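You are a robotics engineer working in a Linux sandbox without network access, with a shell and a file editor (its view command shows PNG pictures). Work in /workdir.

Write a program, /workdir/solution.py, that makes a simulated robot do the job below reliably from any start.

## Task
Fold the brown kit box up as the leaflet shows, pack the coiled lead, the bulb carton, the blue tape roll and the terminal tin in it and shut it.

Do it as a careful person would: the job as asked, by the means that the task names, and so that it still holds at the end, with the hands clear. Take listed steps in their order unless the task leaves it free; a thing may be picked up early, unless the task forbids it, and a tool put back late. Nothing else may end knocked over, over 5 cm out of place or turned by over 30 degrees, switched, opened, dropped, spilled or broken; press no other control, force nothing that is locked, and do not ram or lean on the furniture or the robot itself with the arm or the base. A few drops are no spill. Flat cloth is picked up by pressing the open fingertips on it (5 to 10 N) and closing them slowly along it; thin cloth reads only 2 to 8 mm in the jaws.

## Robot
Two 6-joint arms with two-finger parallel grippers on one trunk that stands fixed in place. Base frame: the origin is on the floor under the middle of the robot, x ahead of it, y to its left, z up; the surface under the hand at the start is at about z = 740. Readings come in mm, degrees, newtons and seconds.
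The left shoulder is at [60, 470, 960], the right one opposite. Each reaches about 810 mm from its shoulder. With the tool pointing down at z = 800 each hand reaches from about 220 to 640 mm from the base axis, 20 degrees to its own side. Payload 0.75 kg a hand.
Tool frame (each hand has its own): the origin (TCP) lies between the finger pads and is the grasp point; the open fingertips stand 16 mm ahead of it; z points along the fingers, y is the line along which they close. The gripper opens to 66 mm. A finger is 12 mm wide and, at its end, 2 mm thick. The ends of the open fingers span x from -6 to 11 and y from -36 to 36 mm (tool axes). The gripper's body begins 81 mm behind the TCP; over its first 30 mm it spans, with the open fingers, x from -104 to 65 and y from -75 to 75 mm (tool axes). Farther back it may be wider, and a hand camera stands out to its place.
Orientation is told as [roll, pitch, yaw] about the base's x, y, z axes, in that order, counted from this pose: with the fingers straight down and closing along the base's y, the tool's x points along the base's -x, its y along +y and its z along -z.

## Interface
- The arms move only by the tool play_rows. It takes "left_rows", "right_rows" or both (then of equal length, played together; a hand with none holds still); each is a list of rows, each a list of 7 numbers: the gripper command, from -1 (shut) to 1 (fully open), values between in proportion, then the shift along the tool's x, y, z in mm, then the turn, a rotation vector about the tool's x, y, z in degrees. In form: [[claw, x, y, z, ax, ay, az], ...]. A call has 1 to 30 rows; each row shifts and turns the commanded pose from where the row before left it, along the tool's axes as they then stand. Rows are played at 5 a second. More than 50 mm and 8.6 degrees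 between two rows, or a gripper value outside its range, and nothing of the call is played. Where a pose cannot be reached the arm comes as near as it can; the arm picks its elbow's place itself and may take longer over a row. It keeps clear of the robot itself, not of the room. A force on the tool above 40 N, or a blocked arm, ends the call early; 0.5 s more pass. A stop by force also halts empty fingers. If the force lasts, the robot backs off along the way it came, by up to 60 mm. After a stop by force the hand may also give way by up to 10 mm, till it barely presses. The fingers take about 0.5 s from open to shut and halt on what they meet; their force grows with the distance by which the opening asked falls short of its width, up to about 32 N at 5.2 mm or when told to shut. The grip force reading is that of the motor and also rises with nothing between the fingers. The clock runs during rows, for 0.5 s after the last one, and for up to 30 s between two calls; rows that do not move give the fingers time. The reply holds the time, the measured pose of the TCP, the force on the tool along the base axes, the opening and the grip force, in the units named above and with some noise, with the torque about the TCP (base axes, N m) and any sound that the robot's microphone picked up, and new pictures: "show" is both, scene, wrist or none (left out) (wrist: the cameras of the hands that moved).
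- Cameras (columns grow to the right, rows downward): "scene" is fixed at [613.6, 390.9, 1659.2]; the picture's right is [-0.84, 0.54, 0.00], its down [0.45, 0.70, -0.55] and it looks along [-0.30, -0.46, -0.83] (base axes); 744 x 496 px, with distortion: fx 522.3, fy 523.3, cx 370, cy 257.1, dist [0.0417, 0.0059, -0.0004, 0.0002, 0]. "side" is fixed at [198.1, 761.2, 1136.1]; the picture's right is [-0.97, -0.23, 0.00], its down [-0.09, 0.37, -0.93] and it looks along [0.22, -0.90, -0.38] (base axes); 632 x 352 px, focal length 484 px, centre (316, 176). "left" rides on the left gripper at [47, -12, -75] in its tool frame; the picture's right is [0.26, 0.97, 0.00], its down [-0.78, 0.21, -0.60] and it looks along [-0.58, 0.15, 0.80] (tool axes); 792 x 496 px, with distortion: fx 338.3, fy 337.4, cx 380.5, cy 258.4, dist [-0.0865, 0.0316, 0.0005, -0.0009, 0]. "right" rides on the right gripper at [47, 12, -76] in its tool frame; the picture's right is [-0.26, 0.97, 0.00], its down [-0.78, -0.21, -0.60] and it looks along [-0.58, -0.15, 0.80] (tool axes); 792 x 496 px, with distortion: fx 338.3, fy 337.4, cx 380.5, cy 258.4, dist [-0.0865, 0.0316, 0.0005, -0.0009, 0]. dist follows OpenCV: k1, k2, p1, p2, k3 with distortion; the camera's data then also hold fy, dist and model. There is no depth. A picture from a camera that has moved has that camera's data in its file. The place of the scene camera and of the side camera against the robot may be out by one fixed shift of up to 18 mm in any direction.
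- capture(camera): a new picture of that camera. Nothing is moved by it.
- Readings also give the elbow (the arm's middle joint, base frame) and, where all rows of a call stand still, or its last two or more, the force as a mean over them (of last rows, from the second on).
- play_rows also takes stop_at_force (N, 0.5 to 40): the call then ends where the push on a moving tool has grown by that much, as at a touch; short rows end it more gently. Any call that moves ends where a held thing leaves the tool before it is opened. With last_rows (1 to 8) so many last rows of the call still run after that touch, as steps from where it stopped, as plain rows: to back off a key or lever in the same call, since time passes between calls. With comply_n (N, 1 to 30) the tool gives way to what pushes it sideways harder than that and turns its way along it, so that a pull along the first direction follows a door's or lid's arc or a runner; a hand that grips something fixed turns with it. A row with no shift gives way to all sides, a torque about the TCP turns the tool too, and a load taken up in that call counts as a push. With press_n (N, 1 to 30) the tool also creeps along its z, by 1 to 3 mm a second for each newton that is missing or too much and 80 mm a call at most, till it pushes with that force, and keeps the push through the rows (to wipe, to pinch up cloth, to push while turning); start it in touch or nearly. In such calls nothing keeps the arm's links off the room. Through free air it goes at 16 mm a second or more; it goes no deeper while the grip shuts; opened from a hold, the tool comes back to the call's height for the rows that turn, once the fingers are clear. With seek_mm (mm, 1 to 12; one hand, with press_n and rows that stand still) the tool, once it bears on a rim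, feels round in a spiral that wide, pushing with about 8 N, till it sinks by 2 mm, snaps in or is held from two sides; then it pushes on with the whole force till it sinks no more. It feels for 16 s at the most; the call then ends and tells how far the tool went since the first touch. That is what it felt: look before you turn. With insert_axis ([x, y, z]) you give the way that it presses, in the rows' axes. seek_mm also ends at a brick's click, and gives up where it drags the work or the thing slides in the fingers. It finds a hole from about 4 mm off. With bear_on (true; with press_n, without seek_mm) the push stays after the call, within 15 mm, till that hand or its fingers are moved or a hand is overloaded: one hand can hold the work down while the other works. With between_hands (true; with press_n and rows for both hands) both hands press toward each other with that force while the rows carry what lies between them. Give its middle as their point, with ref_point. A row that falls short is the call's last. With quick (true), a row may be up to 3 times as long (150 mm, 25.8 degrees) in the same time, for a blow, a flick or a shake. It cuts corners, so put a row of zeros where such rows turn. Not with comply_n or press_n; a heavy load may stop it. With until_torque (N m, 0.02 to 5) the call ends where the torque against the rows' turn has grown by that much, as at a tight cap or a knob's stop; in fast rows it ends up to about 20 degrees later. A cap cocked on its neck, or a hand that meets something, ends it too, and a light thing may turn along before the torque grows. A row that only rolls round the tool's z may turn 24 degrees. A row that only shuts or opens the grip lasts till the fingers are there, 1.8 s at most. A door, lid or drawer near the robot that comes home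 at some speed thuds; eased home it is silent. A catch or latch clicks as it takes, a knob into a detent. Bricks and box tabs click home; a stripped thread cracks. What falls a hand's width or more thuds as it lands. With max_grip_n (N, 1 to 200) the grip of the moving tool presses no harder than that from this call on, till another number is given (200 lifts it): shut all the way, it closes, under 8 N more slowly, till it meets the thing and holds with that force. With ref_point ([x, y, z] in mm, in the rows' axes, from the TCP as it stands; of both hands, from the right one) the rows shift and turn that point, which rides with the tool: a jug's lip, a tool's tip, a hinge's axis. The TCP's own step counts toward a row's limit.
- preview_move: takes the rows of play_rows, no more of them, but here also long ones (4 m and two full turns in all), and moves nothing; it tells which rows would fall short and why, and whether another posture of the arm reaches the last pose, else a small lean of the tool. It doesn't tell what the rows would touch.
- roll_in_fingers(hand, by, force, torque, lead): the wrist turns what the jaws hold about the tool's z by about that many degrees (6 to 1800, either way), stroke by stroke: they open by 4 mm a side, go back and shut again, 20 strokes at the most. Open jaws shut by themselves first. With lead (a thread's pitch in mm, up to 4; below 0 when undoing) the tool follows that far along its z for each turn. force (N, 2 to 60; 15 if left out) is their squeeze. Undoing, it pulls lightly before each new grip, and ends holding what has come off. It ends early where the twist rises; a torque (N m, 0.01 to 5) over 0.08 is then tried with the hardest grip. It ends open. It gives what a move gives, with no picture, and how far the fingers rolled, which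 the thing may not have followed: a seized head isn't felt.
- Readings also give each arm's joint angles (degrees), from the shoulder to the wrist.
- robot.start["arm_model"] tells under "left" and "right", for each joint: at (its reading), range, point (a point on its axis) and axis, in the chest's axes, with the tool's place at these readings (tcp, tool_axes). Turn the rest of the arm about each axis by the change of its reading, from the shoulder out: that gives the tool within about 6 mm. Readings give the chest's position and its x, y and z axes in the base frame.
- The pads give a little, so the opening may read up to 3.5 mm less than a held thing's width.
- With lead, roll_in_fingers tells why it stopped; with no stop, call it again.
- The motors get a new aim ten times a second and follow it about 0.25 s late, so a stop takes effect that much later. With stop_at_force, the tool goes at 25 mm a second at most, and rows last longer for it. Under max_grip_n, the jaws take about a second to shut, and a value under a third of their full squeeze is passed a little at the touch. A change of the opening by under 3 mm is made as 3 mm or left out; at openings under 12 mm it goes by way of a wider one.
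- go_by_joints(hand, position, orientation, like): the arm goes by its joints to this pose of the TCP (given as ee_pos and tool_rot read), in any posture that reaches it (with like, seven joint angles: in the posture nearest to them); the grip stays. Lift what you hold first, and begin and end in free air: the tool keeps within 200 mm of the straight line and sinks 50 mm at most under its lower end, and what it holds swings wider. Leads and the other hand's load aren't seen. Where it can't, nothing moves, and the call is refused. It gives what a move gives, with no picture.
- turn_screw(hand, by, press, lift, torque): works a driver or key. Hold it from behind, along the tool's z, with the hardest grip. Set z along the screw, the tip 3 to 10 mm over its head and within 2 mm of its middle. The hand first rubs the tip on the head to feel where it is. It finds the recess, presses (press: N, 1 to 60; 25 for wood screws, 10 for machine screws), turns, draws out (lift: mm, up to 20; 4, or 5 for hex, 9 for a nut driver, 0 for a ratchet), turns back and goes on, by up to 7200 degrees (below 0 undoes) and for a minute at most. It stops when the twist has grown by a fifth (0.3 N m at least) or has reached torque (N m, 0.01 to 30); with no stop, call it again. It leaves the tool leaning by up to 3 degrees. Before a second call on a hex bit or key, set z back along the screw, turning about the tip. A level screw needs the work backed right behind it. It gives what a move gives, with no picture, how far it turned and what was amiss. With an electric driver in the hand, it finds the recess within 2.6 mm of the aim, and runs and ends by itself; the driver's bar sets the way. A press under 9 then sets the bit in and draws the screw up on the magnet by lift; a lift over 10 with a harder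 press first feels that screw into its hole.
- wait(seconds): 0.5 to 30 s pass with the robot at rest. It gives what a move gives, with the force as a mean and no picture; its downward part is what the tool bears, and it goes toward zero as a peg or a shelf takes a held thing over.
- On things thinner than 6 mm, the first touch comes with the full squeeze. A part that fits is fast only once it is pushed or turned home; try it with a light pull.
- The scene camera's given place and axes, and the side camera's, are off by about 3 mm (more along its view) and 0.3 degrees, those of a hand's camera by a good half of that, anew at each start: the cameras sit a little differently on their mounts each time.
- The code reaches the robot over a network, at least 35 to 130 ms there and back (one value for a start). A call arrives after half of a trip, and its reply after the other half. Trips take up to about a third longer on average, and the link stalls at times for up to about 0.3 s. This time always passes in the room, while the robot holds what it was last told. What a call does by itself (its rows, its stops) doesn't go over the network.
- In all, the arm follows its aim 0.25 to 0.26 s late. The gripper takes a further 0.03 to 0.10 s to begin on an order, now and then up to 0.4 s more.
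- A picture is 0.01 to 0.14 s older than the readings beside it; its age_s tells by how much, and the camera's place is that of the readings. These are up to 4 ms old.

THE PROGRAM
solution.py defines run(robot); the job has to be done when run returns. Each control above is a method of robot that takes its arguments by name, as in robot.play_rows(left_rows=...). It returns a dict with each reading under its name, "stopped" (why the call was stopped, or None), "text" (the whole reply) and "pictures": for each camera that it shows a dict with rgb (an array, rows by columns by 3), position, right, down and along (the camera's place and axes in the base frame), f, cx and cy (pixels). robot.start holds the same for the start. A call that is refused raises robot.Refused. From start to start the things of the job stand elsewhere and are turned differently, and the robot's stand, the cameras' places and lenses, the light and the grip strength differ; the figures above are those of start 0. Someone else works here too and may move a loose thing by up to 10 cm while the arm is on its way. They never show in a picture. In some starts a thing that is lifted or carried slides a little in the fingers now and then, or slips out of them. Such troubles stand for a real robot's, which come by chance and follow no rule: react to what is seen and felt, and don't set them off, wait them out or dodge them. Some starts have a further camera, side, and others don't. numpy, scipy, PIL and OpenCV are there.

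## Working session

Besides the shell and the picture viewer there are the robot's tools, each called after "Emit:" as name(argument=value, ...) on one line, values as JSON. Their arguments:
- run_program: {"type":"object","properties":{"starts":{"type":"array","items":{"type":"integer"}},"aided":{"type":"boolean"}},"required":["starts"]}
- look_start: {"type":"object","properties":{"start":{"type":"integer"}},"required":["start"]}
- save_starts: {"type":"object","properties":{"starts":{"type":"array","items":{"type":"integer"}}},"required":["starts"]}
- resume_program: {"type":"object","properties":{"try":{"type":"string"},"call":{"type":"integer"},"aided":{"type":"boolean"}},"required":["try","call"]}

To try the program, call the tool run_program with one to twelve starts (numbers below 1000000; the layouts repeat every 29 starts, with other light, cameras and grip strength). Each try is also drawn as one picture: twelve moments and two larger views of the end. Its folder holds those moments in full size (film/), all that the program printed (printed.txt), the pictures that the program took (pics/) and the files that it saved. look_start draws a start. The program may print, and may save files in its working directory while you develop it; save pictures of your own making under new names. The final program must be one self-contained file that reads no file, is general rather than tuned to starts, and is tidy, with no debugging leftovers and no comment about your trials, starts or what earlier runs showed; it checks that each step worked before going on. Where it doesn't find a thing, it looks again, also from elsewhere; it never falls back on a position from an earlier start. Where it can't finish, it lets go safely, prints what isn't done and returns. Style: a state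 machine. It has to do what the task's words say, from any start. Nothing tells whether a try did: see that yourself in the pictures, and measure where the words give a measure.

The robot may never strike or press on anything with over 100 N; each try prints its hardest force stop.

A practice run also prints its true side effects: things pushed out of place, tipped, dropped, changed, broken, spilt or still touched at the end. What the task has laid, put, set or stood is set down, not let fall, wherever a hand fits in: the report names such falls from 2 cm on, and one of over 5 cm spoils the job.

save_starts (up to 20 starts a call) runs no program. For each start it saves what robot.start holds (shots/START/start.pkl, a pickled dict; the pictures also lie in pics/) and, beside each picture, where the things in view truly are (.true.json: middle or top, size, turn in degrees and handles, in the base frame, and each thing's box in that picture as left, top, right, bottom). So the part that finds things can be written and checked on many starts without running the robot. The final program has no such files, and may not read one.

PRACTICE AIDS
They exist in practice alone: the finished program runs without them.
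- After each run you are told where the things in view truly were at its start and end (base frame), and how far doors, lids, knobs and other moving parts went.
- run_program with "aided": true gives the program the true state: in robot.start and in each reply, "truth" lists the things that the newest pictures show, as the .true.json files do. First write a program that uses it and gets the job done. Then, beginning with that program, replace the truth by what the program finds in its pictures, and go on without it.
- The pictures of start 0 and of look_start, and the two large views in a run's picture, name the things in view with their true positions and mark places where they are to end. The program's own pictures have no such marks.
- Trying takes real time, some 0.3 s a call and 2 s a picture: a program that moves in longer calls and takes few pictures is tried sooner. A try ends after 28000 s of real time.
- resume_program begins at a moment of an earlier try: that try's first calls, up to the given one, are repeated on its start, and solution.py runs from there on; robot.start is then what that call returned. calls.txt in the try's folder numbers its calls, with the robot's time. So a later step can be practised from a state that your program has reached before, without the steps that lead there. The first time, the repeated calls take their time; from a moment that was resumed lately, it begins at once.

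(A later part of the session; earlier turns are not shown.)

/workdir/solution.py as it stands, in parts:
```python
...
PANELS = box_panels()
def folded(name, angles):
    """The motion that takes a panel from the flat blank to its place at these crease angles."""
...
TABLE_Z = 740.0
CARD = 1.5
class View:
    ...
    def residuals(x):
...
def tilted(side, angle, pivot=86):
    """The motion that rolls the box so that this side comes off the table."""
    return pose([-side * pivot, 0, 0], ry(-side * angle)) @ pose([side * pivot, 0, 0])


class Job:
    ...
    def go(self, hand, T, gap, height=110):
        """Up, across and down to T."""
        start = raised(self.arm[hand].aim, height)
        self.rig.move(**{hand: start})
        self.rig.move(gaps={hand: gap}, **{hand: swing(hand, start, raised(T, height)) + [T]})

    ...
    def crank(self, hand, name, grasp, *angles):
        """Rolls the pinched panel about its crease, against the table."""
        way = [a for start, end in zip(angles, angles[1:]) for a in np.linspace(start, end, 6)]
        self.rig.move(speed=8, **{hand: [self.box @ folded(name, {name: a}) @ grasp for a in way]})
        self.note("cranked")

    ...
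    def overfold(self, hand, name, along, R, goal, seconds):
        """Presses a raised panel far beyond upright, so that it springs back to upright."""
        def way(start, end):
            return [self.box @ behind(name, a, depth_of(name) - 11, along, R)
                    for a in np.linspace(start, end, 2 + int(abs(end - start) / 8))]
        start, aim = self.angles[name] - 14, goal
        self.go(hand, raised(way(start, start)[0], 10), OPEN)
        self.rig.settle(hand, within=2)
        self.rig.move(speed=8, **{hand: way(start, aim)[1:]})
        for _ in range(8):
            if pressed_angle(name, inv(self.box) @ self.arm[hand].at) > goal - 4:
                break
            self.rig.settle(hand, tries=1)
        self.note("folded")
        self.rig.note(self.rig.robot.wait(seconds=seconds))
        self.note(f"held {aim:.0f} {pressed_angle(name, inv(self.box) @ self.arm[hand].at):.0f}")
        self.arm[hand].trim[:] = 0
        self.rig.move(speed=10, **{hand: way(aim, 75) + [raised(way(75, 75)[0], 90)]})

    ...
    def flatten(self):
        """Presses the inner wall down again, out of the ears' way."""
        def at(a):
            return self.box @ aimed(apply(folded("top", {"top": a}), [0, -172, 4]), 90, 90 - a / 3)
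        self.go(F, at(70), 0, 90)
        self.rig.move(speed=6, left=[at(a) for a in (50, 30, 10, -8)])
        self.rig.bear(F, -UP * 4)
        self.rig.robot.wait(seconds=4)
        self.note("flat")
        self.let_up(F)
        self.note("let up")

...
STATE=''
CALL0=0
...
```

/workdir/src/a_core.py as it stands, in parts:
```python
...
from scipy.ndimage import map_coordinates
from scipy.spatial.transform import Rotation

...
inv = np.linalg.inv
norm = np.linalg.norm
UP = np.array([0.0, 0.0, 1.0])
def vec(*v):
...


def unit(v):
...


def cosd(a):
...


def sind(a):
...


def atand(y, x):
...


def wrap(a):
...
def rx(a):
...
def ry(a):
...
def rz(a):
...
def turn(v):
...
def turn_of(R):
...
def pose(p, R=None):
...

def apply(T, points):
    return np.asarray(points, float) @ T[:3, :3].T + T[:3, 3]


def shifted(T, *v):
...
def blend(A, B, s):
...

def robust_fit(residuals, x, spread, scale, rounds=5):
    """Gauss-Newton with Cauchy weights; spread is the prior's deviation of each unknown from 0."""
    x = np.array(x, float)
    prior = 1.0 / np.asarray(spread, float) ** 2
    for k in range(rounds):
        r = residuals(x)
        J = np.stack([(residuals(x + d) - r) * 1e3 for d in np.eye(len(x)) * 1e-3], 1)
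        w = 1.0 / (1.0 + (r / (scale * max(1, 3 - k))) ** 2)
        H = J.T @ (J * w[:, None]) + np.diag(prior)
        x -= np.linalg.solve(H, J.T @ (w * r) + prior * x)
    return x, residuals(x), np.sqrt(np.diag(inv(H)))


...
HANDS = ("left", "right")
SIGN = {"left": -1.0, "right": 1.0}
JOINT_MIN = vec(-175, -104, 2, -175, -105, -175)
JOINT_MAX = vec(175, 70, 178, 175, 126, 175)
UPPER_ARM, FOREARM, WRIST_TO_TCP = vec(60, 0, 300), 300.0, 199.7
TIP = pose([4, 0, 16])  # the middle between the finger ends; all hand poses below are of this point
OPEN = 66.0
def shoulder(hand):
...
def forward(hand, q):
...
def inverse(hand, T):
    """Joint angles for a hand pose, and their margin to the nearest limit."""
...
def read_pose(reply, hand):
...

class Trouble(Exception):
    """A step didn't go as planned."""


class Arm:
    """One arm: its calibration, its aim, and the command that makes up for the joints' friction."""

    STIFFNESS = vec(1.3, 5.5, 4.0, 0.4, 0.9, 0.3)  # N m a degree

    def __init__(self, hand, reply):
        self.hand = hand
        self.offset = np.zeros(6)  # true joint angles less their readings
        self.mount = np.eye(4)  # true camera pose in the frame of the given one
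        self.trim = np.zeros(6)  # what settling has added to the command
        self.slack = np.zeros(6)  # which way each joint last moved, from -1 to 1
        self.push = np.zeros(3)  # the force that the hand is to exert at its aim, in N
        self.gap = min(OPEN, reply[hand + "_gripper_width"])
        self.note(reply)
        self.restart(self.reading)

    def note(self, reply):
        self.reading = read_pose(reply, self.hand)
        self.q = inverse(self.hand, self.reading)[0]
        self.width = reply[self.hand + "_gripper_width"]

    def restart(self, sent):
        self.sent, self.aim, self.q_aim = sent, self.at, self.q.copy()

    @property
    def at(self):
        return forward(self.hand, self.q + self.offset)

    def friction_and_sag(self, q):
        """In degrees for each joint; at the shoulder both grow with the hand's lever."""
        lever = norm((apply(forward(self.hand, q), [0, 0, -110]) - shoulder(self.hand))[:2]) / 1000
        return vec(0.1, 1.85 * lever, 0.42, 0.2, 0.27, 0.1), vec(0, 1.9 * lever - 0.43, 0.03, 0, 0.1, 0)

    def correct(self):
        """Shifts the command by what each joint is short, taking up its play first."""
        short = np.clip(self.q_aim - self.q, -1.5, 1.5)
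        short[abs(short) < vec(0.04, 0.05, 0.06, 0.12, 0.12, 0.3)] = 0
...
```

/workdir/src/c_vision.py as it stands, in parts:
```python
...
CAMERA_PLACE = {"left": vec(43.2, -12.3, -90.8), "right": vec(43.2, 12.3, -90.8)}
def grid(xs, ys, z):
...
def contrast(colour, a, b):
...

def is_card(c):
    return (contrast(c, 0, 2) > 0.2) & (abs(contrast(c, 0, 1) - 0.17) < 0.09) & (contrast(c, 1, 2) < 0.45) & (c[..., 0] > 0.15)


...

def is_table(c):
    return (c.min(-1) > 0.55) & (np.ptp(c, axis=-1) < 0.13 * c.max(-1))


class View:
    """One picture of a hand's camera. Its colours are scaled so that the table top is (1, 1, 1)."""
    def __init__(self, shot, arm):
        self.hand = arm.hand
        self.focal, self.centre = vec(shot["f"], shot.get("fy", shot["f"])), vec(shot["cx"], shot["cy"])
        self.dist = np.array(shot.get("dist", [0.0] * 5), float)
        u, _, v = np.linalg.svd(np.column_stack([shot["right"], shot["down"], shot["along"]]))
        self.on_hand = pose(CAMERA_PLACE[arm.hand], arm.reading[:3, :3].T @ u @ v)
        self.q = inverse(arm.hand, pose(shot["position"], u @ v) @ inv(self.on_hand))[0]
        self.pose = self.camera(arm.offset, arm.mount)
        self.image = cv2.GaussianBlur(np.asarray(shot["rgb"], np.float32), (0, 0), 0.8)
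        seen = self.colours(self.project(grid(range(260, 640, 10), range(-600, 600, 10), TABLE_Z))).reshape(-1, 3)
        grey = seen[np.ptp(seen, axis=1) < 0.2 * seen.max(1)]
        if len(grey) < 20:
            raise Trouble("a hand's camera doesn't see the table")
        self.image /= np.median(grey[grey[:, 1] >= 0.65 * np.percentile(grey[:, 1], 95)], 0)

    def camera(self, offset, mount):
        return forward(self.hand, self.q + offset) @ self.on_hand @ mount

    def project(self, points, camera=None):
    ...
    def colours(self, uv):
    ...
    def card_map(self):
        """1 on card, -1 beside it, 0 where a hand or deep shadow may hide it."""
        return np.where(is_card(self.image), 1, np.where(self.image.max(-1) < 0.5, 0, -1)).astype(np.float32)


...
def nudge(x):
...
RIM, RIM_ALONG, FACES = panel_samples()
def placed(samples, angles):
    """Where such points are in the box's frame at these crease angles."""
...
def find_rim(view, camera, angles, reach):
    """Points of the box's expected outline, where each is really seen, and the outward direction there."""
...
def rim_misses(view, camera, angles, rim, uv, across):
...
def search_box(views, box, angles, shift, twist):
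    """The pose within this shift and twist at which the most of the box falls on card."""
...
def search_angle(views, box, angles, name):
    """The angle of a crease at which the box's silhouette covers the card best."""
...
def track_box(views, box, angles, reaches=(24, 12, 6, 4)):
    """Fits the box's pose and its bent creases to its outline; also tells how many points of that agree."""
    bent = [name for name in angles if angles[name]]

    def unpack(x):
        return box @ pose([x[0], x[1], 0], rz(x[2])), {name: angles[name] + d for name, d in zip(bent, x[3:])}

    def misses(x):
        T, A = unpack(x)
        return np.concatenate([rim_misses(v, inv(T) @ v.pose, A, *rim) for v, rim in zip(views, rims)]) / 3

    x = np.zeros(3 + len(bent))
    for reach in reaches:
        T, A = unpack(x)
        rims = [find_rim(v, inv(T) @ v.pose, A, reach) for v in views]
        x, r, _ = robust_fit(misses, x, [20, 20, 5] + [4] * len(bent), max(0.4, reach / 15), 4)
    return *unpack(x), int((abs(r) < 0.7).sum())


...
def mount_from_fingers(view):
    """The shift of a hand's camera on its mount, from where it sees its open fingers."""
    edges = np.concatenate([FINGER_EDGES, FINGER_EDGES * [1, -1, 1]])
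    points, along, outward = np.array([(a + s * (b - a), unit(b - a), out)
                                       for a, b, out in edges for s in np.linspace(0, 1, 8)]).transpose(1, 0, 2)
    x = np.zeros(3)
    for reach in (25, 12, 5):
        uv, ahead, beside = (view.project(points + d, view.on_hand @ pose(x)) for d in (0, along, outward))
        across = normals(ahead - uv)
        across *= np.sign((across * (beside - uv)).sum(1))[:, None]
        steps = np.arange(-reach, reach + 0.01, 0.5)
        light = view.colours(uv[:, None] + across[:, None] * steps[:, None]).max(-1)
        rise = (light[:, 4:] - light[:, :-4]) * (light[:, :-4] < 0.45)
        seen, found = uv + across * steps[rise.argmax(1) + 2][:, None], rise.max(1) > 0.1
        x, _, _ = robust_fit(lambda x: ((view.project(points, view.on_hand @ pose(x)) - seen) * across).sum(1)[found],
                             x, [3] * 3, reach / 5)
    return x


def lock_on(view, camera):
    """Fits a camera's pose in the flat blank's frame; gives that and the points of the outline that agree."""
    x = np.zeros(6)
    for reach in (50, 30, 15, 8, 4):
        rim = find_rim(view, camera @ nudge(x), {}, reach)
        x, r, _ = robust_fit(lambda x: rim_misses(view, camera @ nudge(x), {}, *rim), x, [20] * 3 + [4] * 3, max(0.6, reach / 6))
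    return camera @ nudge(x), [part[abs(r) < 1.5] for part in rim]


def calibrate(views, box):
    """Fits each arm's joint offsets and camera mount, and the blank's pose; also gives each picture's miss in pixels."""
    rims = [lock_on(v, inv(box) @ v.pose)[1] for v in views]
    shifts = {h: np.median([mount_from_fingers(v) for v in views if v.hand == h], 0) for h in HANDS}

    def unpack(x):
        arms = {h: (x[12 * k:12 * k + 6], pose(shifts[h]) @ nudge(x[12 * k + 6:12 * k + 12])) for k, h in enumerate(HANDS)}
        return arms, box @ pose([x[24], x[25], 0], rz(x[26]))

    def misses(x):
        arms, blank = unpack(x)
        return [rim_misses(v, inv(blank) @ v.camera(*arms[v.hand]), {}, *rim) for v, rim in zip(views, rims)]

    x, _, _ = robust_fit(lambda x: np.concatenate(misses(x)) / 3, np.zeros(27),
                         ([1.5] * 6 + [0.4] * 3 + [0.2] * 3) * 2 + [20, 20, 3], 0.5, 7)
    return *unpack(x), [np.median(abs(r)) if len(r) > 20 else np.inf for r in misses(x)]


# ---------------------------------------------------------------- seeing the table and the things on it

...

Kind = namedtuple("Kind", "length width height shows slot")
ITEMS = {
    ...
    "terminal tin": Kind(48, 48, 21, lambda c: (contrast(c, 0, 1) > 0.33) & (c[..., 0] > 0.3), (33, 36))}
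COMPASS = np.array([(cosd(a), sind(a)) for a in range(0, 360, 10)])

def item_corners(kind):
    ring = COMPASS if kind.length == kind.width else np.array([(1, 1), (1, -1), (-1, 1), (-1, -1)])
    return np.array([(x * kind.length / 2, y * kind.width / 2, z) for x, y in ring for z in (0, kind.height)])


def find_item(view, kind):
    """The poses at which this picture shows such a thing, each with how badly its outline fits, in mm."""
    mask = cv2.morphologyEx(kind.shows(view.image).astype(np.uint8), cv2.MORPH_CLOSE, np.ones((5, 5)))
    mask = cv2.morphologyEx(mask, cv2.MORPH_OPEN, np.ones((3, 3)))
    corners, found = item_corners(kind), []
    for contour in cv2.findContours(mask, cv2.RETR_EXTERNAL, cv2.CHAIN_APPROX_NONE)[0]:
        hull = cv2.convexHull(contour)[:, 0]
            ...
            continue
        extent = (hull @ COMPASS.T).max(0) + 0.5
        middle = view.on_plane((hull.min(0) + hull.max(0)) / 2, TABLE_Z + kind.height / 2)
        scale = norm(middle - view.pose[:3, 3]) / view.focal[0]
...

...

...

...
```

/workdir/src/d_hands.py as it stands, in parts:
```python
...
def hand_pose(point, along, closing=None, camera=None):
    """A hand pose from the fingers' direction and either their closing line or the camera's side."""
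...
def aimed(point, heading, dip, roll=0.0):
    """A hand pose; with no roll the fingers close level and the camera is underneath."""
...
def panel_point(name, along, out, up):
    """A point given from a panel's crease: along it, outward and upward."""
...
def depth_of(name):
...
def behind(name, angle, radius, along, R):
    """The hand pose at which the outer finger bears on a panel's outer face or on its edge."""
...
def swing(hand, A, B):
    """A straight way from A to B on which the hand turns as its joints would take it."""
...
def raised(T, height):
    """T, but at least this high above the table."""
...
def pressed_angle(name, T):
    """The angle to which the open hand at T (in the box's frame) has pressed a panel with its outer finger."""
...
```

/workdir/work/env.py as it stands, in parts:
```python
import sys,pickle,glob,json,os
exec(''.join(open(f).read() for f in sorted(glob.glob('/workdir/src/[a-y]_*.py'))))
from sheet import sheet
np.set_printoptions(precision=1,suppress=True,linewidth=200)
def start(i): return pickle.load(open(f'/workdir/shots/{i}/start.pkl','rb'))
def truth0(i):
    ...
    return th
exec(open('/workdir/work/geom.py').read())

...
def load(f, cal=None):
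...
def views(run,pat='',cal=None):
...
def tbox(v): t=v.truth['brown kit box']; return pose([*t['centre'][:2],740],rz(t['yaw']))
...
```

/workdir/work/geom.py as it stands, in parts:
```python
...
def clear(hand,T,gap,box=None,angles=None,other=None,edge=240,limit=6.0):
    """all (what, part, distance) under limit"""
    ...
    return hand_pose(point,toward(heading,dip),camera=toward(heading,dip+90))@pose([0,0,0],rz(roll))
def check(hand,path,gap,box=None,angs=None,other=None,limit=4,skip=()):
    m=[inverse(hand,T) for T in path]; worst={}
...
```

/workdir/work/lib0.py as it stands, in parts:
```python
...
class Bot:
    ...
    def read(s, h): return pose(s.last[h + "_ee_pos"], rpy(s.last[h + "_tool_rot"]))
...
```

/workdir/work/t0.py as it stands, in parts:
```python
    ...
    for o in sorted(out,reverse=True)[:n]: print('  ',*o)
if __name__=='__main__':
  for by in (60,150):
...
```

View /workdir/work/s.png

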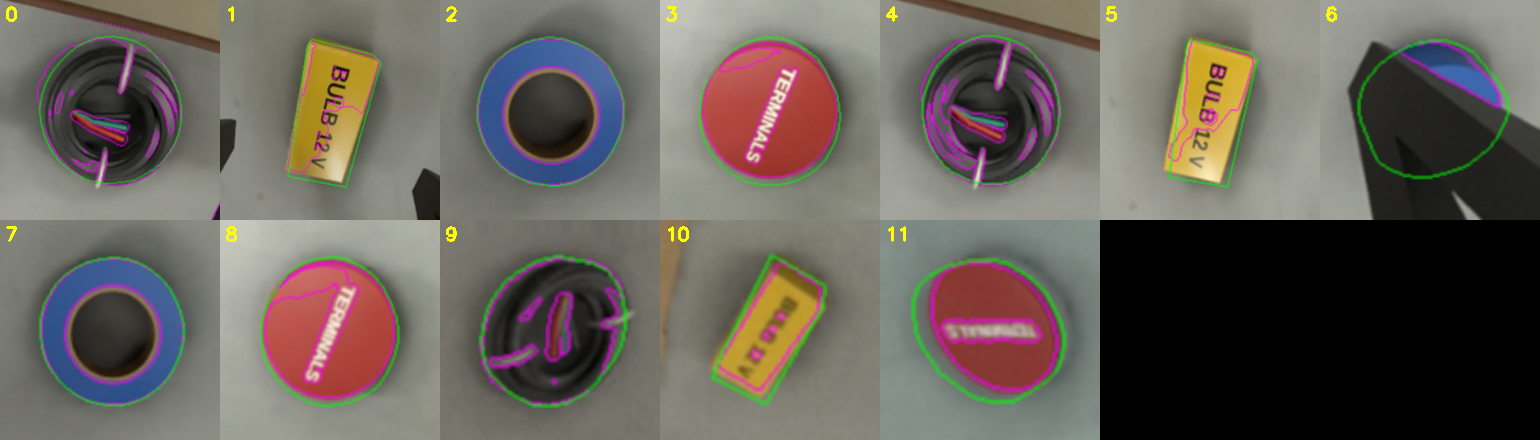

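```bash
cd /workdir; python3 - <<'E'
p='/workdir/src/c_vision.py'; s=open(p).read()
a=s.index("def is_card(c)"); b=s.index("def is_table(c)")
s=s[:a]+'''def hue(c):
    """0 for yellow, 1 for red; highlights and shadows leave it as it is."""
    return (c[..., 0] - c[..., 1]) / np.maximum(c[..., 0] - c[..., 2], 0.01)


def is_card(c):
    return (contrast(c, 0, 2) > 0.17) & (abs(hue(c) - 0.5) < 0.15) & (c[..., 0] > 0.15)


'''+s[b:]
a=s.index("Kind = namedtuple"); b=s.index("COMPASS =")
s=s[:a]+'''Kind = namedtuple("Kind", "length width band slot shows")  # band: the heights between which it shows its colour
ITEMS = {
    "coiled lead": Kind(54, 54, (5, 17), (-31, -29), lambda c: (c.max(-1) < 0.42) & (contrast(c, 0, 2) < 0.15)),
    "bulb carton": Kind(60, 30, (0, 28), (38, -29), lambda c: (hue(c) < 0.33) & (c[..., 0] - c[..., 2] > 0.33)),
    "blue tape roll": Kind(54, 54, (0, 19), (-31, 36), lambda c: contrast(c, 2, 0) > 0.2),
    "terminal tin": Kind(48, 48, (15, 21), (33, 36), lambda c: (hue(c) > 0.75) & (c[..., 0] - c[..., 1] > 0.25))}
'''+s[b:]
s=s.replace("for z in (0, kind.height)])","for z in kind.band])").replace("TABLE_Z + kind.height / 2)","TABLE_Z + np.mean(kind.band))")
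s=s.replace("cv2.MORPH_CLOSE, np.ones((5, 5)))","cv2.MORPH_CLOSE, np.ones((7, 7)))")
s=s.replace('''    rims = [lock_on(v, inv(box) @ v.pose)[1] for v in views]''','''    rims = [lock_on(v, inv(search_box([v], box, {}, 52, 6)) @ v.pose)[1] for v in views]''')
open(p,'w').write(s)
E
cd work; python3 t3.py | tail -12; cat > t4.py <<'E'
from env import *
D={}
for run in ('044_start0','044_start12','044_start3','044_start19'):
    V=views(run); box=tbox(V[0]); rows=[]
    for v in V:
        cam,rim=lock_on(v,inv(search_box([v],box,{},52,6))@v.pose)
        sh=mount_from_fingers(v)
        if len(rim[0])>45:
            v.image=v.rgb=None; rows.append((dict(v.__dict__),cam,rim,sh))
        print(len(rim[0]),end=' ')
    print(); D[run]=box,rows
pickle.dump(D,open('/tmp/cal.pkl','wb'))
E
python3 t4.py
cat > t5.py <<'E'
from env import *
D=pickle.load(open('/tmp/cal.pkl','rb'))
def levers(h,q):
    c=lambda q: apply(forward(h,q),[-15,0,-120])[2]
    return np.array([c(q)-c(q+d) for d in np.eye(6)*0.01])*5.73
def fit(box,rows,cs,use=lambda d:True,c0=np.zeros(6),prior=1.5):
    VV=[]
    for d,cam,rim,sh in rows:
        v=View.__new__(View); v.__dict__.update(d); v.L=levers(v.hand,v.q); VV.append(v)
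    sh={h:np.median([r[3] for r in rows if r[0]['hand']==h],0) for h in HANDS}
    def cam(x,v):
        k=HANDS.index(v.hand)*12
        return forward(v.hand,v.q+x[k:k+6]+(c0+x[27:33])*v.L)@v.on_hand@pose(sh[v.hand])@nudge(x[k+6:k+12])
    def bl(x): return box@pose([x[24],x[25],0],rz(x[26]))
    P=[placed(r[2][0],{}) for r in rows]
    def ms(x,all=False): return [((v.project(p,inv(bl(x))@cam(x,v))-r[2][1])*r[2][2]).sum(1) for v,r,p in zip(VV,rows,P) if all or use(r[0])]
    x,r,sd=robust_fit(lambda x:np.concatenate(ms(x))/3,np.zeros(33),([prior]*6+[0.4]*3+[0.2]*3)*2+[20,20,3]+cs,0.5,7)
    tip=[]
    for v,rw in zip(VV,rows):
        k=HANDS.index(v.hand)*12; M=inv(v.on_hand@pose(sh[v.hand])@nudge(x[k+6:k+12]))
        tip.append(norm((inv(bl(x))@cam(x,v)@M)[:3,3]-(rw[1]@M)[:3,3]))
    return x,sd,[np.median(abs(m)) for m in ms(x,True)],tip
if __name__=='__main__':
  for run,(box,rows) in D.items():
    print(run,''.join(r[0]['tag'][0] for r in rows))
    for name,cs,use in (('cal only',[1e-4]*6,lambda d:d['tag']=='cal'),('all',[1e-4]*6,lambda d:True),('sag',[1e-4,8,8,8,8,8],lambda d:True)):
        x,sd,m,tip=fit(box,rows,cs,use)
        print(' ',name,'blank',x[24:27],'L',x[:6],'R',x[12:18],'sag',x[28:33],sd[28:33],'px %.2f'%np.mean(m)); print('      tip',np.array(tip))
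E
python3 t5.py
```

```text
v/0400_over_left.png coiled lead 0.8 [-2.7  1. ] -88
v/0434_over_left.png bulb carton 0.8 [-1.2  1.5] 0
v/0472_over_left.png blue tape roll 0.1 [-0.8  1.5] 79
/0510_over_right.png terminal tin 0.7 [4.5 1.7] 67
v/0395_high_left.png coiled lead 1.8 [-2.4  1.5] 74
v/0427_high_left.png bulb carton 0.8 [-1.5  1.2] 0
v/0427_high_left.png blue tape roll 18.8 [0.1 2.8] -71
v/0464_high_left.png blue tape roll 0.3 [-0.5  1.8] 89
/0502_high_right.png terminal tin 0.4 [4.7 1.5] 60
v/0041_scan_left.png coiled lead 1.9 [ 6.4 -6.9] 79
v/0044_scan_left.png bulb carton 1.2 [ 7.5 -4.7] -2
/0056_scan_right.png terminal tin 0.7 [ 0.8 -0.7] 14
174 153 120 86 112 75 103 105 104 104 127 112 71 46 45 0 136 105 75 73 
240 240 127 117 111 95 127 119 84 141 121 116 102 53 52 37 154 97 77 72 
239 175 151 99 125 50 85 117 90 139 115 110 89 2 1 1 169 134 79 50 
181 165 148 74 124 76 119 110 108 94 112 113 73 39 42 0 139 106 61 86 
044_start0 ffccccccccccssssss
  cal only blank [-1.6  0.6 -0.2] L [ 1.4  0.9 -0.8 -3.6 -1.  -1.2] R [ 0.1  0.   0.2 -0.5 -0.7 -2.1] sag [ 0.  0. -0. -0.  0.] [0. 0. 0. 0. 0.] px 0.79
      tip [ 4.3  3.3 24.4  2.   1.7  2.7  0.9  1.6  1.   0.5  1.1  0.6  3.8  6.2  0.6  1.8  4.9  2.1]
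  all blank [-1.6  0.8  0.2] L [ 1.4  1.  -0.9 -3.5 -0.9 -1.1] R [ 0.1 -0.1  0.2 -0.6 -0.7 -2.5] sag [ 0.  0. -0.  0. -0.] [0. 0. 0. 0. 0.] px 0.45
      tip [ 6.6  2.7 23.5  2.6  2.4  1.8  1.8  0.8  0.9  1.1  0.6  1.1  5.2  8.6  0.7  1.2  2.6  2.6]
  sag blank [-1.9  0.8  0.2] L [ 1.4  0.9 -1.4 -3.5 -0.9 -1.1] R [ 0.1 -0.2 -0.  -0.6 -0.8 -2.5] sag [ 0.2  1.6 -2.  -3.  -2.4] [0.3 0.7 1.1 1.6 7.3] px 0.43
      tip [ 6.2  2.3 24.1  2.6  2.   2.   1.5  0.7  1.1  1.1  0.7  1.2  4.9  8.2  0.8  0.8  2.1  2.7]
044_start12 ffccccccccccsssssss
  cal only blank [-3.9  2.3 -0.3] L [ 0.9  0.2 -0.3 -0.6 -2.  -2.8] R [-0.7  0.2 -0.2  1.  -0.  -1.4] sag [ 0.  0. -0.  0. -0.] [0. 0. 0. 0. 0.] px 0.70
      tip [2.4 3.2 1.1 0.8 2.  2.2 1.3 1.3 0.9 1.2 1.1 0.7 1.4 1.4 2.5 1.5 3.1 4.6 4.4]
  all blank [-3.4  2.7 -0.1] L [ 0.9 -0.  -0.1 -0.5 -2.  -2.7] R [-0.7  0.  -0.1  1.  -0.  -1.6] sag [-0.  0. -0.  0. -0.] [0. 0. 0. 0. 0.] px 0.41
      tip [1.8 3.1 1.5 0.4 1.5 1.5 1.3 1.2 0.2 1.6 1.4 1.1 0.7 1.1 1.8 1.9 2.6 3.6 2.6]
  sag blank [-3.4  2.7 -0.2] L [ 0.9  0.4 -0.8 -0.6 -2.  -2.7] R [-0.6  0.4 -0.7  1.  -0.  -1.5] sag [-0.6  1.9  0.2 -1.  -5.8] [0.2 0.8 1.1 1.8 7. ] px 0.37
      tip [1.3 2.8 1.6 0.5 1.7 1.7 1.3 1.5 0.8 1.8 1.8 1.4 1.  0.8 2.1 2.  2.4 3.2 2.9]
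044_start3 ffccccccccccsssss
  cal only blank [-0.3 -0.1 -0.1] L [ 0.8  0.3 -0.1 -2.  -0.8 -0.3] R [ 0.3  0.1  0.  -0.7 -1.  -0.7] sag [ 0.  0. -0. -0. -0.] [0. 0. 0. 0. 0.] px 0.45
      tip [2.3 2.4 0.8 0.2 0.6 5.5 2.3 1.8 0.5 0.4 0.9 0.3 2.3 1.3 0.6 3.2 4.5]
  all blank [-0.4  0.8  0. ] L [ 0.8  0.1  0.2 -1.9 -1.  -0.3] R [ 0.3  0.   0.2 -0.7 -1.  -0.9] sag [-0.  0.  0. -0. -0.] [0. 0. 0. 0. 0.] px 0.34
      tip [3.3 2.4 1.5 1.7 1.8 4.8 1.4 1.4 0.5 0.5 0.8 0.4 1.3 1.1 0.4 2.3 3.2]
  sag blank [0.6 0.8 0. ] L [ 0.9  0.3 -0.4 -1.9 -0.9 -0.2] R [ 0.4  0.1 -0.2 -0.7 -1.1 -0.8] sag [-0.4  2.   1.1 -3.5 -1.7] [0.3 0.7 1.2 1.6 7.4] px 0.29
      tip [3.3 2.2 1.3 1.1 1.3 5.4 2.  1.6 0.5 0.5 0.8 0.3 1.8 1.1 0.2 1.9 3. ]
044_start19 ffccccccccccsssss
  cal only blank [ 3.3 -4.3 -0.6] L [ 0.6  0.2 -0.1 -0.2 -2.9  2.3] R [-0.2  0.   0.3 -2.2 -0.3  3.4] sag [ 0.  0. -0. -0.  0.] [0. 0. 0. 0. 0.] px 0.38
      tip [2.9 2.7 1.2 1.5 0.5 0.5 0.3 2.  0.4 1.3 1.5 1.2 2.3 3.  1.9 1.1 1.5]
  all blank [ 2.1 -4.7 -0.8] L [ 0.7  0.3 -0.2 -0.2 -2.8  2.3] R [-0.1 -0.   0.5 -2.1 -0.3  3.6] sag [ 0.  0. -0. -0.  0.] [0. 0. 0. 0. 0.] px 0.33
      tip [2.6 3.  1.1 1.6 0.7 0.7 0.8 1.7 0.7 1.4 1.6 1.5 2.  2.8 1.9 1.4 0.7]
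  sag blank [ 1.8 -5.1 -0.8] L [ 0.7  0.  -0.5 -0.2 -2.8  2.2] R [-0.1 -0.3  0.4 -2.1 -0.4  3.6] sag [ 0.4  1.  -0.5 -2.1  0.6] [0.3 0.7 1.1 1.5 7.2] px 0.33
      tip [3.  3.  1.  1.7 0.8 0.9 0.8 1.6 0.9 1.4 1.5 1.9 2.3 2.7 1.9 1.2 0.6]
```

```bash
cd /workdir/work; cat > t6.py <<'E'
from env import *
D=pickle.load(open('/tmp/cal.pkl','rb'))
def levers(h,q):
    c=lambda q: apply(forward(h,q),[-15,0,-120])[2]
    return np.array([c(q)-c(q+d) for d in np.eye(6)*0.01])*5.73
def fit(box,rows,ps,pr,pb=20,c0=np.zeros(6),pm=0.4):
    VV=[]
    for d,cam,rim,sh in rows:
        v=View.__new__(View); v.__dict__.update(d); v.L=levers(v.hand,v.q); VV.append(v)
    sh={h:np.median([r[3] for r in rows if r[0]['hand']==h],0) for h in HANDS}
    def cam(x,v):
        k=HANDS.index(v.hand)*12; j=27+k//2; S=pose(shoulder(v.hand))
        return S@nudge(x[j:j+6])@inv(S)@forward(v.hand,v.q+x[k:k+6]+c0*v.L)@v.on_hand@pose(sh[v.hand])@nudge(x[k+6:k+12])
    def bl(x): return box@pose([x[24],x[25],0],rz(x[26]))
    P=[placed(r[2][0],{}) for r in rows]
    def ms(x): return [((v.project(p,inv(bl(x))@cam(x,v))-r[2][1])*r[2][2]).sum(1) for v,r,p in zip(VV,rows,P)]
    x,r,sd=robust_fit(lambda x:np.concatenate(ms(x))/3,np.zeros(39),([1.5]*6+[pm]*3+[0.2]*3)*2+[pb,pb,3]+([ps]*3+[pr,pr,1e-4])*2,0.5,7)
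    tip=[]
    for v,rw in zip(VV,rows):
        k=HANDS.index(v.hand)*12; M=inv(v.on_hand@pose(sh[v.hand])@nudge(x[k+6:k+12]))
        tip.append(norm((inv(bl(x))@cam(x,v)@M)[:3,3]-(rw[1]@M)[:3,3]))
    return x,sd,[np.median(abs(m)) for m in ms(x)],tip
for run,(box,rows) in D.items():
    if run.endswith('t0'): del rows[2]
    print(run)
    for name,a in (('none',(1e-4,1e-4)),('shift',(4,1e-4,0.5)),('shift+tilt',(4,0.4,0.5)),('shift+sag',(4,1e-4,0.5,vec(0,0,1.7,0,-2.5,0)))):
        x,sd,m,tip=fit(box,rows,*a)
        print(' ',name,'blank',x[24:27],'Lbase',x[27:32],'Rbase',x[33:38],sd[27:30],'px %.2f'%np.mean(m),'tip %.2f'%np.median(tip), x[:6])
E
python3 t6.py
```

```text
044_start0
  none blank [-0.2  0.4  0.4] Lbase [-0. -0.  0.  0. -0.] Rbase [ 0.  0. -0.  0.  0.] [0. 0. 0.] px 0.39 tip 2.55 [ 1.4  0.8 -0.6 -3.4 -0.9 -1.1]
  shift blank [-0.1 -0.  -0. ] Lbase [-3.4 -2.1  4.8  0.  -0. ] Rbase [-2.4  3.6 -2.6  0.   0. ] [2.8 1.8 1.4] px 0.24 tip 1.53 [ 1.2  1.4 -1.  -3.5 -1.  -1.3]
  shift+tilt blank [-0.  -0.   0.2] Lbase [-2.  -2.5 -0.4  0.2 -0.5] Rbase [-1.6  2.5 -2.5  0.  -0. ] [2.9 1.8 2.1] px 0.19 tip 1.32 [ 1.4  0.7 -0.4 -3.3 -0.9 -0.9]
  shift+sag blank [-0.1 -0.  -0. ] Lbase [-3.  -2.   4.5  0.  -0. ] Rbase [-1.8  3.5 -2.1  0.   0. ] [2.8 1.8 1.4] px 0.22 tip 1.48 [ 1.2  1.4 -1.5 -3.6 -0.9 -1.3]
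044_start12
  none blank [-3.4  2.7 -0.1] Lbase [-0. -0. -0. -0.  0.] Rbase [ 0.  0. -0.  0.  0.] [0. 0. 0.] px 0.41 tip 1.46 [ 0.9 -0.  -0.1 -0.5 -2.  -2.7]
  shift blank [-0.1  0.  -0. ] Lbase [-4.6  1.  -1.9 -0.   0. ] Rbase [-1.2  2.  -3.6  0.   0. ] [2.3 1.9 1. ] px 0.32 tip 1.52 [ 0.7 -0.2  0.1 -0.6 -2.  -2.7]
  shift+tilt blank [-0.1  0.  -0.1] Lbase [-5.3  0.6  1.6 -0.1  0.4] Rbase [-2.   2.3 -1.9  0.3  0.1] [2.3 1.9 1.5] px 0.25 tip 1.44 [ 0.6  0.  -0.2 -0.7 -2.  -2.9]
  shift+sag blank [-0.1  0.  -0. ] Lbase [-4.1  1.  -2.1 -0.   0. ] Rbase [-0.8  1.9 -3.2  0.   0. ] [2.3 1.9 1. ] px 0.32 tip 1.60 [ 0.8 -0.3 -0.4 -0.6 -2.  -2.7]
044_start3
  none blank [-0.4  0.8  0. ] Lbase [-0. -0. -0.  0. -0.] Rbase [ 0.  0. -0.  0.  0.] [0. 0. 0.] px 0.34 tip 1.44 [ 0.8  0.1  0.2 -1.9 -1.  -0.3]
  shift blank [-0.   0.  -0.1] Lbase [-1.7 -1.7 -0.2  0.  -0. ] Rbase [-1.   2.9 -2.1  0.   0. ] [2.8 1.9 1.6] px 0.22 tip 1.13 [ 0.6  0.3 -0.2 -2.  -0.6 -0.5]
  shift+tilt blank [-0.  -0.  -0.1] Lbase [-1.1 -1.8 -1.2  0.2 -0.2] Rbase [-0.6  2.4 -2.   0.   0. ] [2.8 1.9 1.8] px 0.19 tip 1.14 [ 0.7  0.1 -0.1 -1.9 -0.5 -0.3]
  shift+sag blank [-0.   0.  -0.1] Lbase [-1.4 -1.4 -0.7  0.  -0. ] Rbase [-0.4  2.6 -1.3  0.   0. ] [2.8 1.9 1.6] px 0.20 tip 1.11 [ 0.6  0.3 -0.8 -2.  -0.6 -0.4]
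044_start19
  none blank [ 2.1 -4.7 -0.8] Lbase [-0. -0.  0. -0. -0.] Rbase [ 0.  0.  0. -0. -0.] [0. 0. 0.] px 0.33 tip 1.52 [ 0.7  0.3 -0.2 -0.2 -2.8  2.3]
  shift blank [ 0.1 -0.1 -0.5] Lbase [-3.5  3.3  1.  -0.   0. ] Rbase [ 0.5  3.8  0.3 -0.  -0. ] [3.1 1.6 1.4] px 0.33 tip 1.53 [ 0.4  0.3 -0.2 -0.2 -2.8  2.2]
  shift+tilt blank [ 0.1 -0.1 -0.5] Lbase [-3.9  3.1  0.9 -0.  -0. ] Rbase [-0.7  4.  -1.5 -0.2 -0.5] [3.1 1.6 1.9] px 0.21 tip 0.92 [ 0.4  0.3 -0.2 -0.2 -2.8  2.2]
  shift+sag blank [ 0.1 -0.1 -0.6] Lbase [-3.4  3.3  0.4 -0.   0. ] Rbase [ 1.1  3.9  1.  -0.  -0. ] [3.1 1.6 1.4] px 0.31 tip 1.67 [ 0.5  0.3 -0.8 -0.2 -2.7  2.2]
```

```bash
cd /workdir; mkdir -p work/old; cp src/*.py work/old/; python3 - <<'E'
p='/workdir/src/a_core.py'; s=open(p).read()
a=s.index("class Trouble")
s=s[:a]+'''class Trouble(Exception):
    """A step didn't go as planned."""


class Arm:
    """One arm: its calibration, its aim, and the command that makes up for the joints' friction."""

    STIFFNESS = vec(1.3, 5.5, 4.0, 0.4, 0.9, 0.3)  # N m a degree

    def __init__(self, hand, reply):
        self.hand = hand
        self.base, self.offset, self.mount = np.eye(4), np.zeros(6), np.eye(4)  # errors of the stand, joints and camera
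        self.white = np.zeros(3)  # the table's colour in its camera
        self.trim = np.zeros(6)  # what settling has added to the command
        self.slack = np.zeros(6)  # which way each joint last moved, from -1 to 1
        self.push = np.zeros(3)  # the force that the hand is to exert at its aim, in N
        self.gap = min(OPEN, reply[hand + "_gripper_width"])
        self.note(reply)
        self.restart()

    def note(self, reply):
        self.reading = read_pose(reply, self.hand)
        self.q = inverse(self.hand, self.reading)[0]
        self.width = reply[self.hand + "_gripper_width"]

    def restart(self):
        self.sent, self.q_aim = self.reading, self.q.copy()

    def pose_at(self, q):
        return self.base @ forward(self.hand, q + self.offset)

    @property
    def at(self):
        return self.pose_at(self.q)

    @property
    def aim(self):
        return self.pose_at(self.q_aim)

    @property
    def miss(self):
        return self.at[:3, 3] - self.aim[:3, 3]

    def joints_for(self, aims):
        solved = [inverse(self.hand, inv(self.base) @ T) for T in aims]
        way = np.array([self.q_aim] + [q - self.offset for q, _ in solved])
        if min(margin for _, margin in solved) < 0.3 or abs(np.diff(way, axis=0)).max() > 90:
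            raise Trouble(f"a hand can't get to {np.round(aims[-1][:3, 3])}")
        return way[1:]

    def friction_and_sag(self, q):
        """In degrees for each joint; at the shoulder both grow with the hand's lever."""
        lever = norm((apply(forward(self.hand, q), [0, 0, -110]) - shoulder(self.hand))[:2]) / 1000
        return vec(0.1, 1.85 * lever, 0.42, 0.2, 0.27, 0.1), vec(0, 1.9 * lever - 0.43, 0.03, 0, 0.1, 0)

    def correct(self):
        """Shifts the command by what each joint is short, taking up its play first."""
        short = np.clip(self.q_aim - self.q, -1.5, 1.5)
        short[abs(short) < vec(0.04, 0.05, 0.06, 0.12, 0.12, 0.3)] = 0
        friction = self.friction_and_sag(self.q_aim)[0]
        step = short + np.sign(short) * friction * (short * self.slack < 0) * abs(self.slack)
        slack = np.clip(self.slack + step / friction, -1, 1)
        self.trim += step - friction * (slack - self.slack)
        self.slack = slack

    def row(self, q, gap):
        self.slack = np.clip(self.slack + (q - self.q_aim) / 0.15, -1, 1)
        self.trim *= math.exp(-abs(q - self.q_aim).max() / 60)
        friction, sag = self.friction_and_sag(q)
        lead = friction * self.slack - sag + self.trim
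        if self.push.any():
            levers = np.array([forward(self.hand, q + d)[:3, 3] for d in np.eye(6) * 0.01]) - forward(self.hand, q)[:3, 3]
            lead += levers @ self.push * 5.73 / self.STIFFNESS
        goal = forward(self.hand, np.clip(q + lead, JOINT_MIN + 0.2, JOINT_MAX - 0.2))
        step = TIP @ inv(self.sent) @ goal @ inv(TIP)
        step = blend(np.eye(4), step, 1 / max(1, norm(step[:3, 3]) / 49, norm(turn_of(step[:3, :3])) / 8.4))
        self.sent, self.q_aim, self.gap = self.sent @ inv(TIP) @ step @ TIP, q, gap
        return [2 * gap / OPEN - 1, *step[:3, 3].tolist(), *turn_of(step[:3, :3]).tolist()]


class Mirror:
    """The robot as seen in a mirror, left and right exchanged."""

    def __init__(self, robot):
        self.robot = robot

    @staticmethod
    def reflect(reply):
        signs = {"_ee_pos": vec(1, -1, 1), "_tool_rot": vec(-1, 1, -1), "_gripper_width": 1.0}
        return {**reply, **{h + key: reply[OTHER[h] + key] * sign for h in HANDS for key, sign in signs.items()}}

    def play_rows(self, **arguments):
        rows = {OTHER[h] + "_rows": (arguments.pop(h + "_rows") * vec(1, 1, -1, 1, -1, 1, -1)).tolist()
                for h in HANDS if h + "_rows" in arguments}
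        return self.reflect(self.robot.play_rows(**rows, **arguments))

    def wait(self, seconds):
        return self.reflect(self.robot.wait(seconds=seconds))

    def capture(self, camera):
        shot = dict(self.robot.capture(camera=OTHER[camera])["pictures"][OTHER[camera]])
        shot.update({key: shot[key] * vec(1, -1, 1) for key in ("position", "down", "along")},
                    right=shot["right"] * vec(-1, 1, -1), rgb=shot["rgb"][:, ::-1], cx=shot["rgb"].shape[1] - 1 - shot["cx"],
                    dist=shot.get("dist", np.zeros(5)) * vec(1, 1, 1, -1, 1))
        return {"pictures": {camera: shot}}


class Rig:
    """Both arms, moved by true hand poses."""

    def __init__(self, robot):
        self.robot, self.clicks = robot, 0
        self.arm = {h: Arm(h, robot.start) for h in HANDS}

    def mirror(self):
        """From here on each arm plays the other one's part."""
        self.robot, flip = Mirror(self.robot), np.diag([1.0, -1.0, 1.0, 1.0])
        for arm in list(self.arm.values()):
            arm.hand, arm.sent, arm.reading = OTHER[arm.hand], flip @ arm.sent @ flip, flip @ arm.reading @ flip
            self.arm[arm.hand] = arm

    def note(self, reply):
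        self.clicks += sum(line.count("click") for line in reply["text"].splitlines() if line.startswith("heard"))
        for arm in self.arm.values():
            arm.note(reply)

    def wait(self, seconds):
        self.note(self.robot.wait(seconds=seconds))

    def send(self, rows, **options):
        reply = self.robot.play_rows(**{h + "_rows": r for h, r in rows.items()}, **options)
        self.note(reply)
        if reply["stopped"]:
            for h in rows:
                self.arm[h].restart()
            raise Trouble(reply["stopped"])

    def move(self, ways, speed=25.0, spin=6.0, gaps=None):
        """Moves each hand through its poses, in step if they are equally many; speed and spin are per row.
        gaps gives a hand its opening at once or, as a list, at each pose."""
        ways = {h: [self.arm[h].aim] + (w if isinstance(w, list) else [w]) for h, w in ways.items()}
        legs = max(len(w) for w in ways.values()) - 1
        ways = {h: w + w[-1:] * (legs + 1 - len(w)) for h, w in ways.items()}
        counts = [max(1, math.ceil(max(max(norm(w[k + 1][:3, 3] - w[k][:3, 3]) / speed,
                                           norm(turn_of(w[k][:3, :3].T @ w[k + 1][:3, :3])) / spin)
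                                       for w in ways.values()) - 1e-6)) for k in range(legs)]
        steps, plans = [(k, (i + 1) / n) for k, n in enumerate(counts) for i in range(n)], {}
        for h, w in ways.items():
            gap = (gaps or {}).get(h, self.arm[h].gap)
            keys = [self.arm[h].gap] + gap if isinstance(gap, list) else [gap] * (legs + 1)
            plans[h] = list(zip(self.arm[h].joints_for([blend(w[k], w[k + 1], s) for k, s in steps]),
                                [float(keys[k] + s * (keys[k + 1] - keys[k])) for k, s in steps]))
        for i in range(0, len(steps), 30):
            self.send({h: [self.arm[h].row(*step) for step in plan[i:i + 30]] for h, plan in plans.items()})

    def bear(self, hand, force):
        """Has the hand press down with this force where it stands, building it up or easing it gently."""
        arm, rows = self.arm[hand], []
        for arm.push in np.linspace(arm.push, -UP * force, 2 + int(abs(force + arm.push[2]) / 3))[1:]:
            rows.append(arm.row(arm.q_aim, arm.gap))
        self.send({hand: rows})

    def grip(self, hand, gap, rows=3, **options):
        self.arm[hand].gap = gap
        self.send({hand: [[2 * gap / OPEN - 1] + [0.0] * 6] * rows}, **options)
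        return self.arm[hand].width

    def settle(self, *hands, within=1.2, tries=6):
        """Corrects the command till the hands stand at their aims."""
        for _ in range(tries):
            off = [self.arm[h] for h in hands if norm(self.arm[h].miss) > within]
            if not off:
                break
            for arm in off:
                arm.correct()
            self.send({arm.hand: [arm.row(arm.q_aim, arm.gap)] for arm in off})

    def picture(self, hand):
        return View(self.robot.capture(camera=hand)["pictures"][hand], self.arm[hand])
'''
s=s.replace('''SIGN = {"left": -1.0, "right": 1.0}
''','''SIGN = {"left": -1.0, "right": 1.0}
OTHER = {"left": "right", "right": "left"}
''')
s=s.replace('''def apply(T, points):''','''def yaw_of(T):
    return atand(T[1, 0], T[0, 0])


def apply(T, points):''')
s=s.replace("    return x, residuals(x), np.sqrt(np.diag(inv(H)))","    return x, residuals(x)")
open(p,'w').write(s)

p='/workdir/src/c_vision.py'; s=open(p).read()
s=s.replace("x, r, _ = robust_fit","x, r = robust_fit").replace("x, _, _ = robust_fit","x, _ = robust_fit")
s=s.replace("self.pose = self.camera(arm.offset, arm.mount)","self.pose = self.camera(arm.base, arm.offset, arm.mount)")
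s=s.replace('''        grey = seen[np.ptp(seen, axis=1) < 0.2 * seen.max(1)]
        if len(grey) < 20:
            raise Trouble("a hand's camera doesn't see the table")
        self.image /= np.median(grey[grey[:, 1] >= 0.65 * np.percentile(grey[:, 1], 95)], 0)

    def camera(self, offset, mount):
        return forward(self.hand, self.q + offset) @ self.on_hand @ mount
''','''        grey = seen[(np.ptp(seen, axis=1) < 0.2 * seen.max(1)) & (seen[:, 1] > 0.6 * arm.white[1])]
        white = np.median(grey[grey[:, 1] >= 0.65 * np.percentile(grey[:, 1], 95)], 0) if len(grey) > 100 else arm.white
        arm.white = arm.white if arm.white.any() else white
        self.image /= np.maximum(white, 1)

    def camera(self, base, offset, mount):
        return base @ forward(self.hand, self.q + offset) @ self.on_hand @ mount
''')
s=s.replace('''        """1 on card, -1 beside it, 0 where a hand or deep shadow may hide it."""
        return np.where(is_card(self.image), 1, np.where(self.image.max(-1) < 0.5, 0, -1)).astype(np.float32)''',
'''        """1 on card, -1 beside it, 0 where a hand or a thing may hide it."""
        bare = (self.image.max(-1) > 0.55) & (abs(contrast(self.image, 0, 2)) < 0.14)
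        return is_card(self.image).astype(np.float32) - bare''')
a=s.index("def lock_on("); b=s.index("# ---------------------------------------------------------------- seeing the table")
s=s[:a]+'''def lock_on(view, box):
    """The points of the flat blank's outline that a picture shows, wherever its camera really is."""
    camera, x = inv(box) @ view.pose, np.zeros(6)
    for reach in (40, 24, 14, 8, 4):
        rim = find_rim(view, camera @ nudge(x), {}, reach)
        x, r = robust_fit(lambda x: rim_misses(view, camera @ nudge(x), {}, *rim), x, [20] * 3 + [4] * 3, max(0.6, reach / 6))
    return [part[abs(r) < 1.5] for part in rim]


def calibrate(views, box):
    """Fits the errors of each arm's stand, joints and camera, and the blank's pose; also counts the pictures that agree."""
    rims = [lock_on(v, search_box([v], box, {}, 78, 6)) for v in views]
    shifts = {h: np.median([mount_from_fingers(v) for v in views if v.hand == h], 0) for h in HANDS}

    def unpack(x):
        errors = {h: (pose(shoulder(h)) @ nudge(part) @ pose(-shoulder(h)), part[6:12], pose(shifts[h]) @ nudge(part[12:]))
                  for h, part in zip(HANDS, x[3:].reshape(2, 18))}
        return errors, box @ pose([x[0], x[1], 0], rz(x[2]))

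    def cameras(x):
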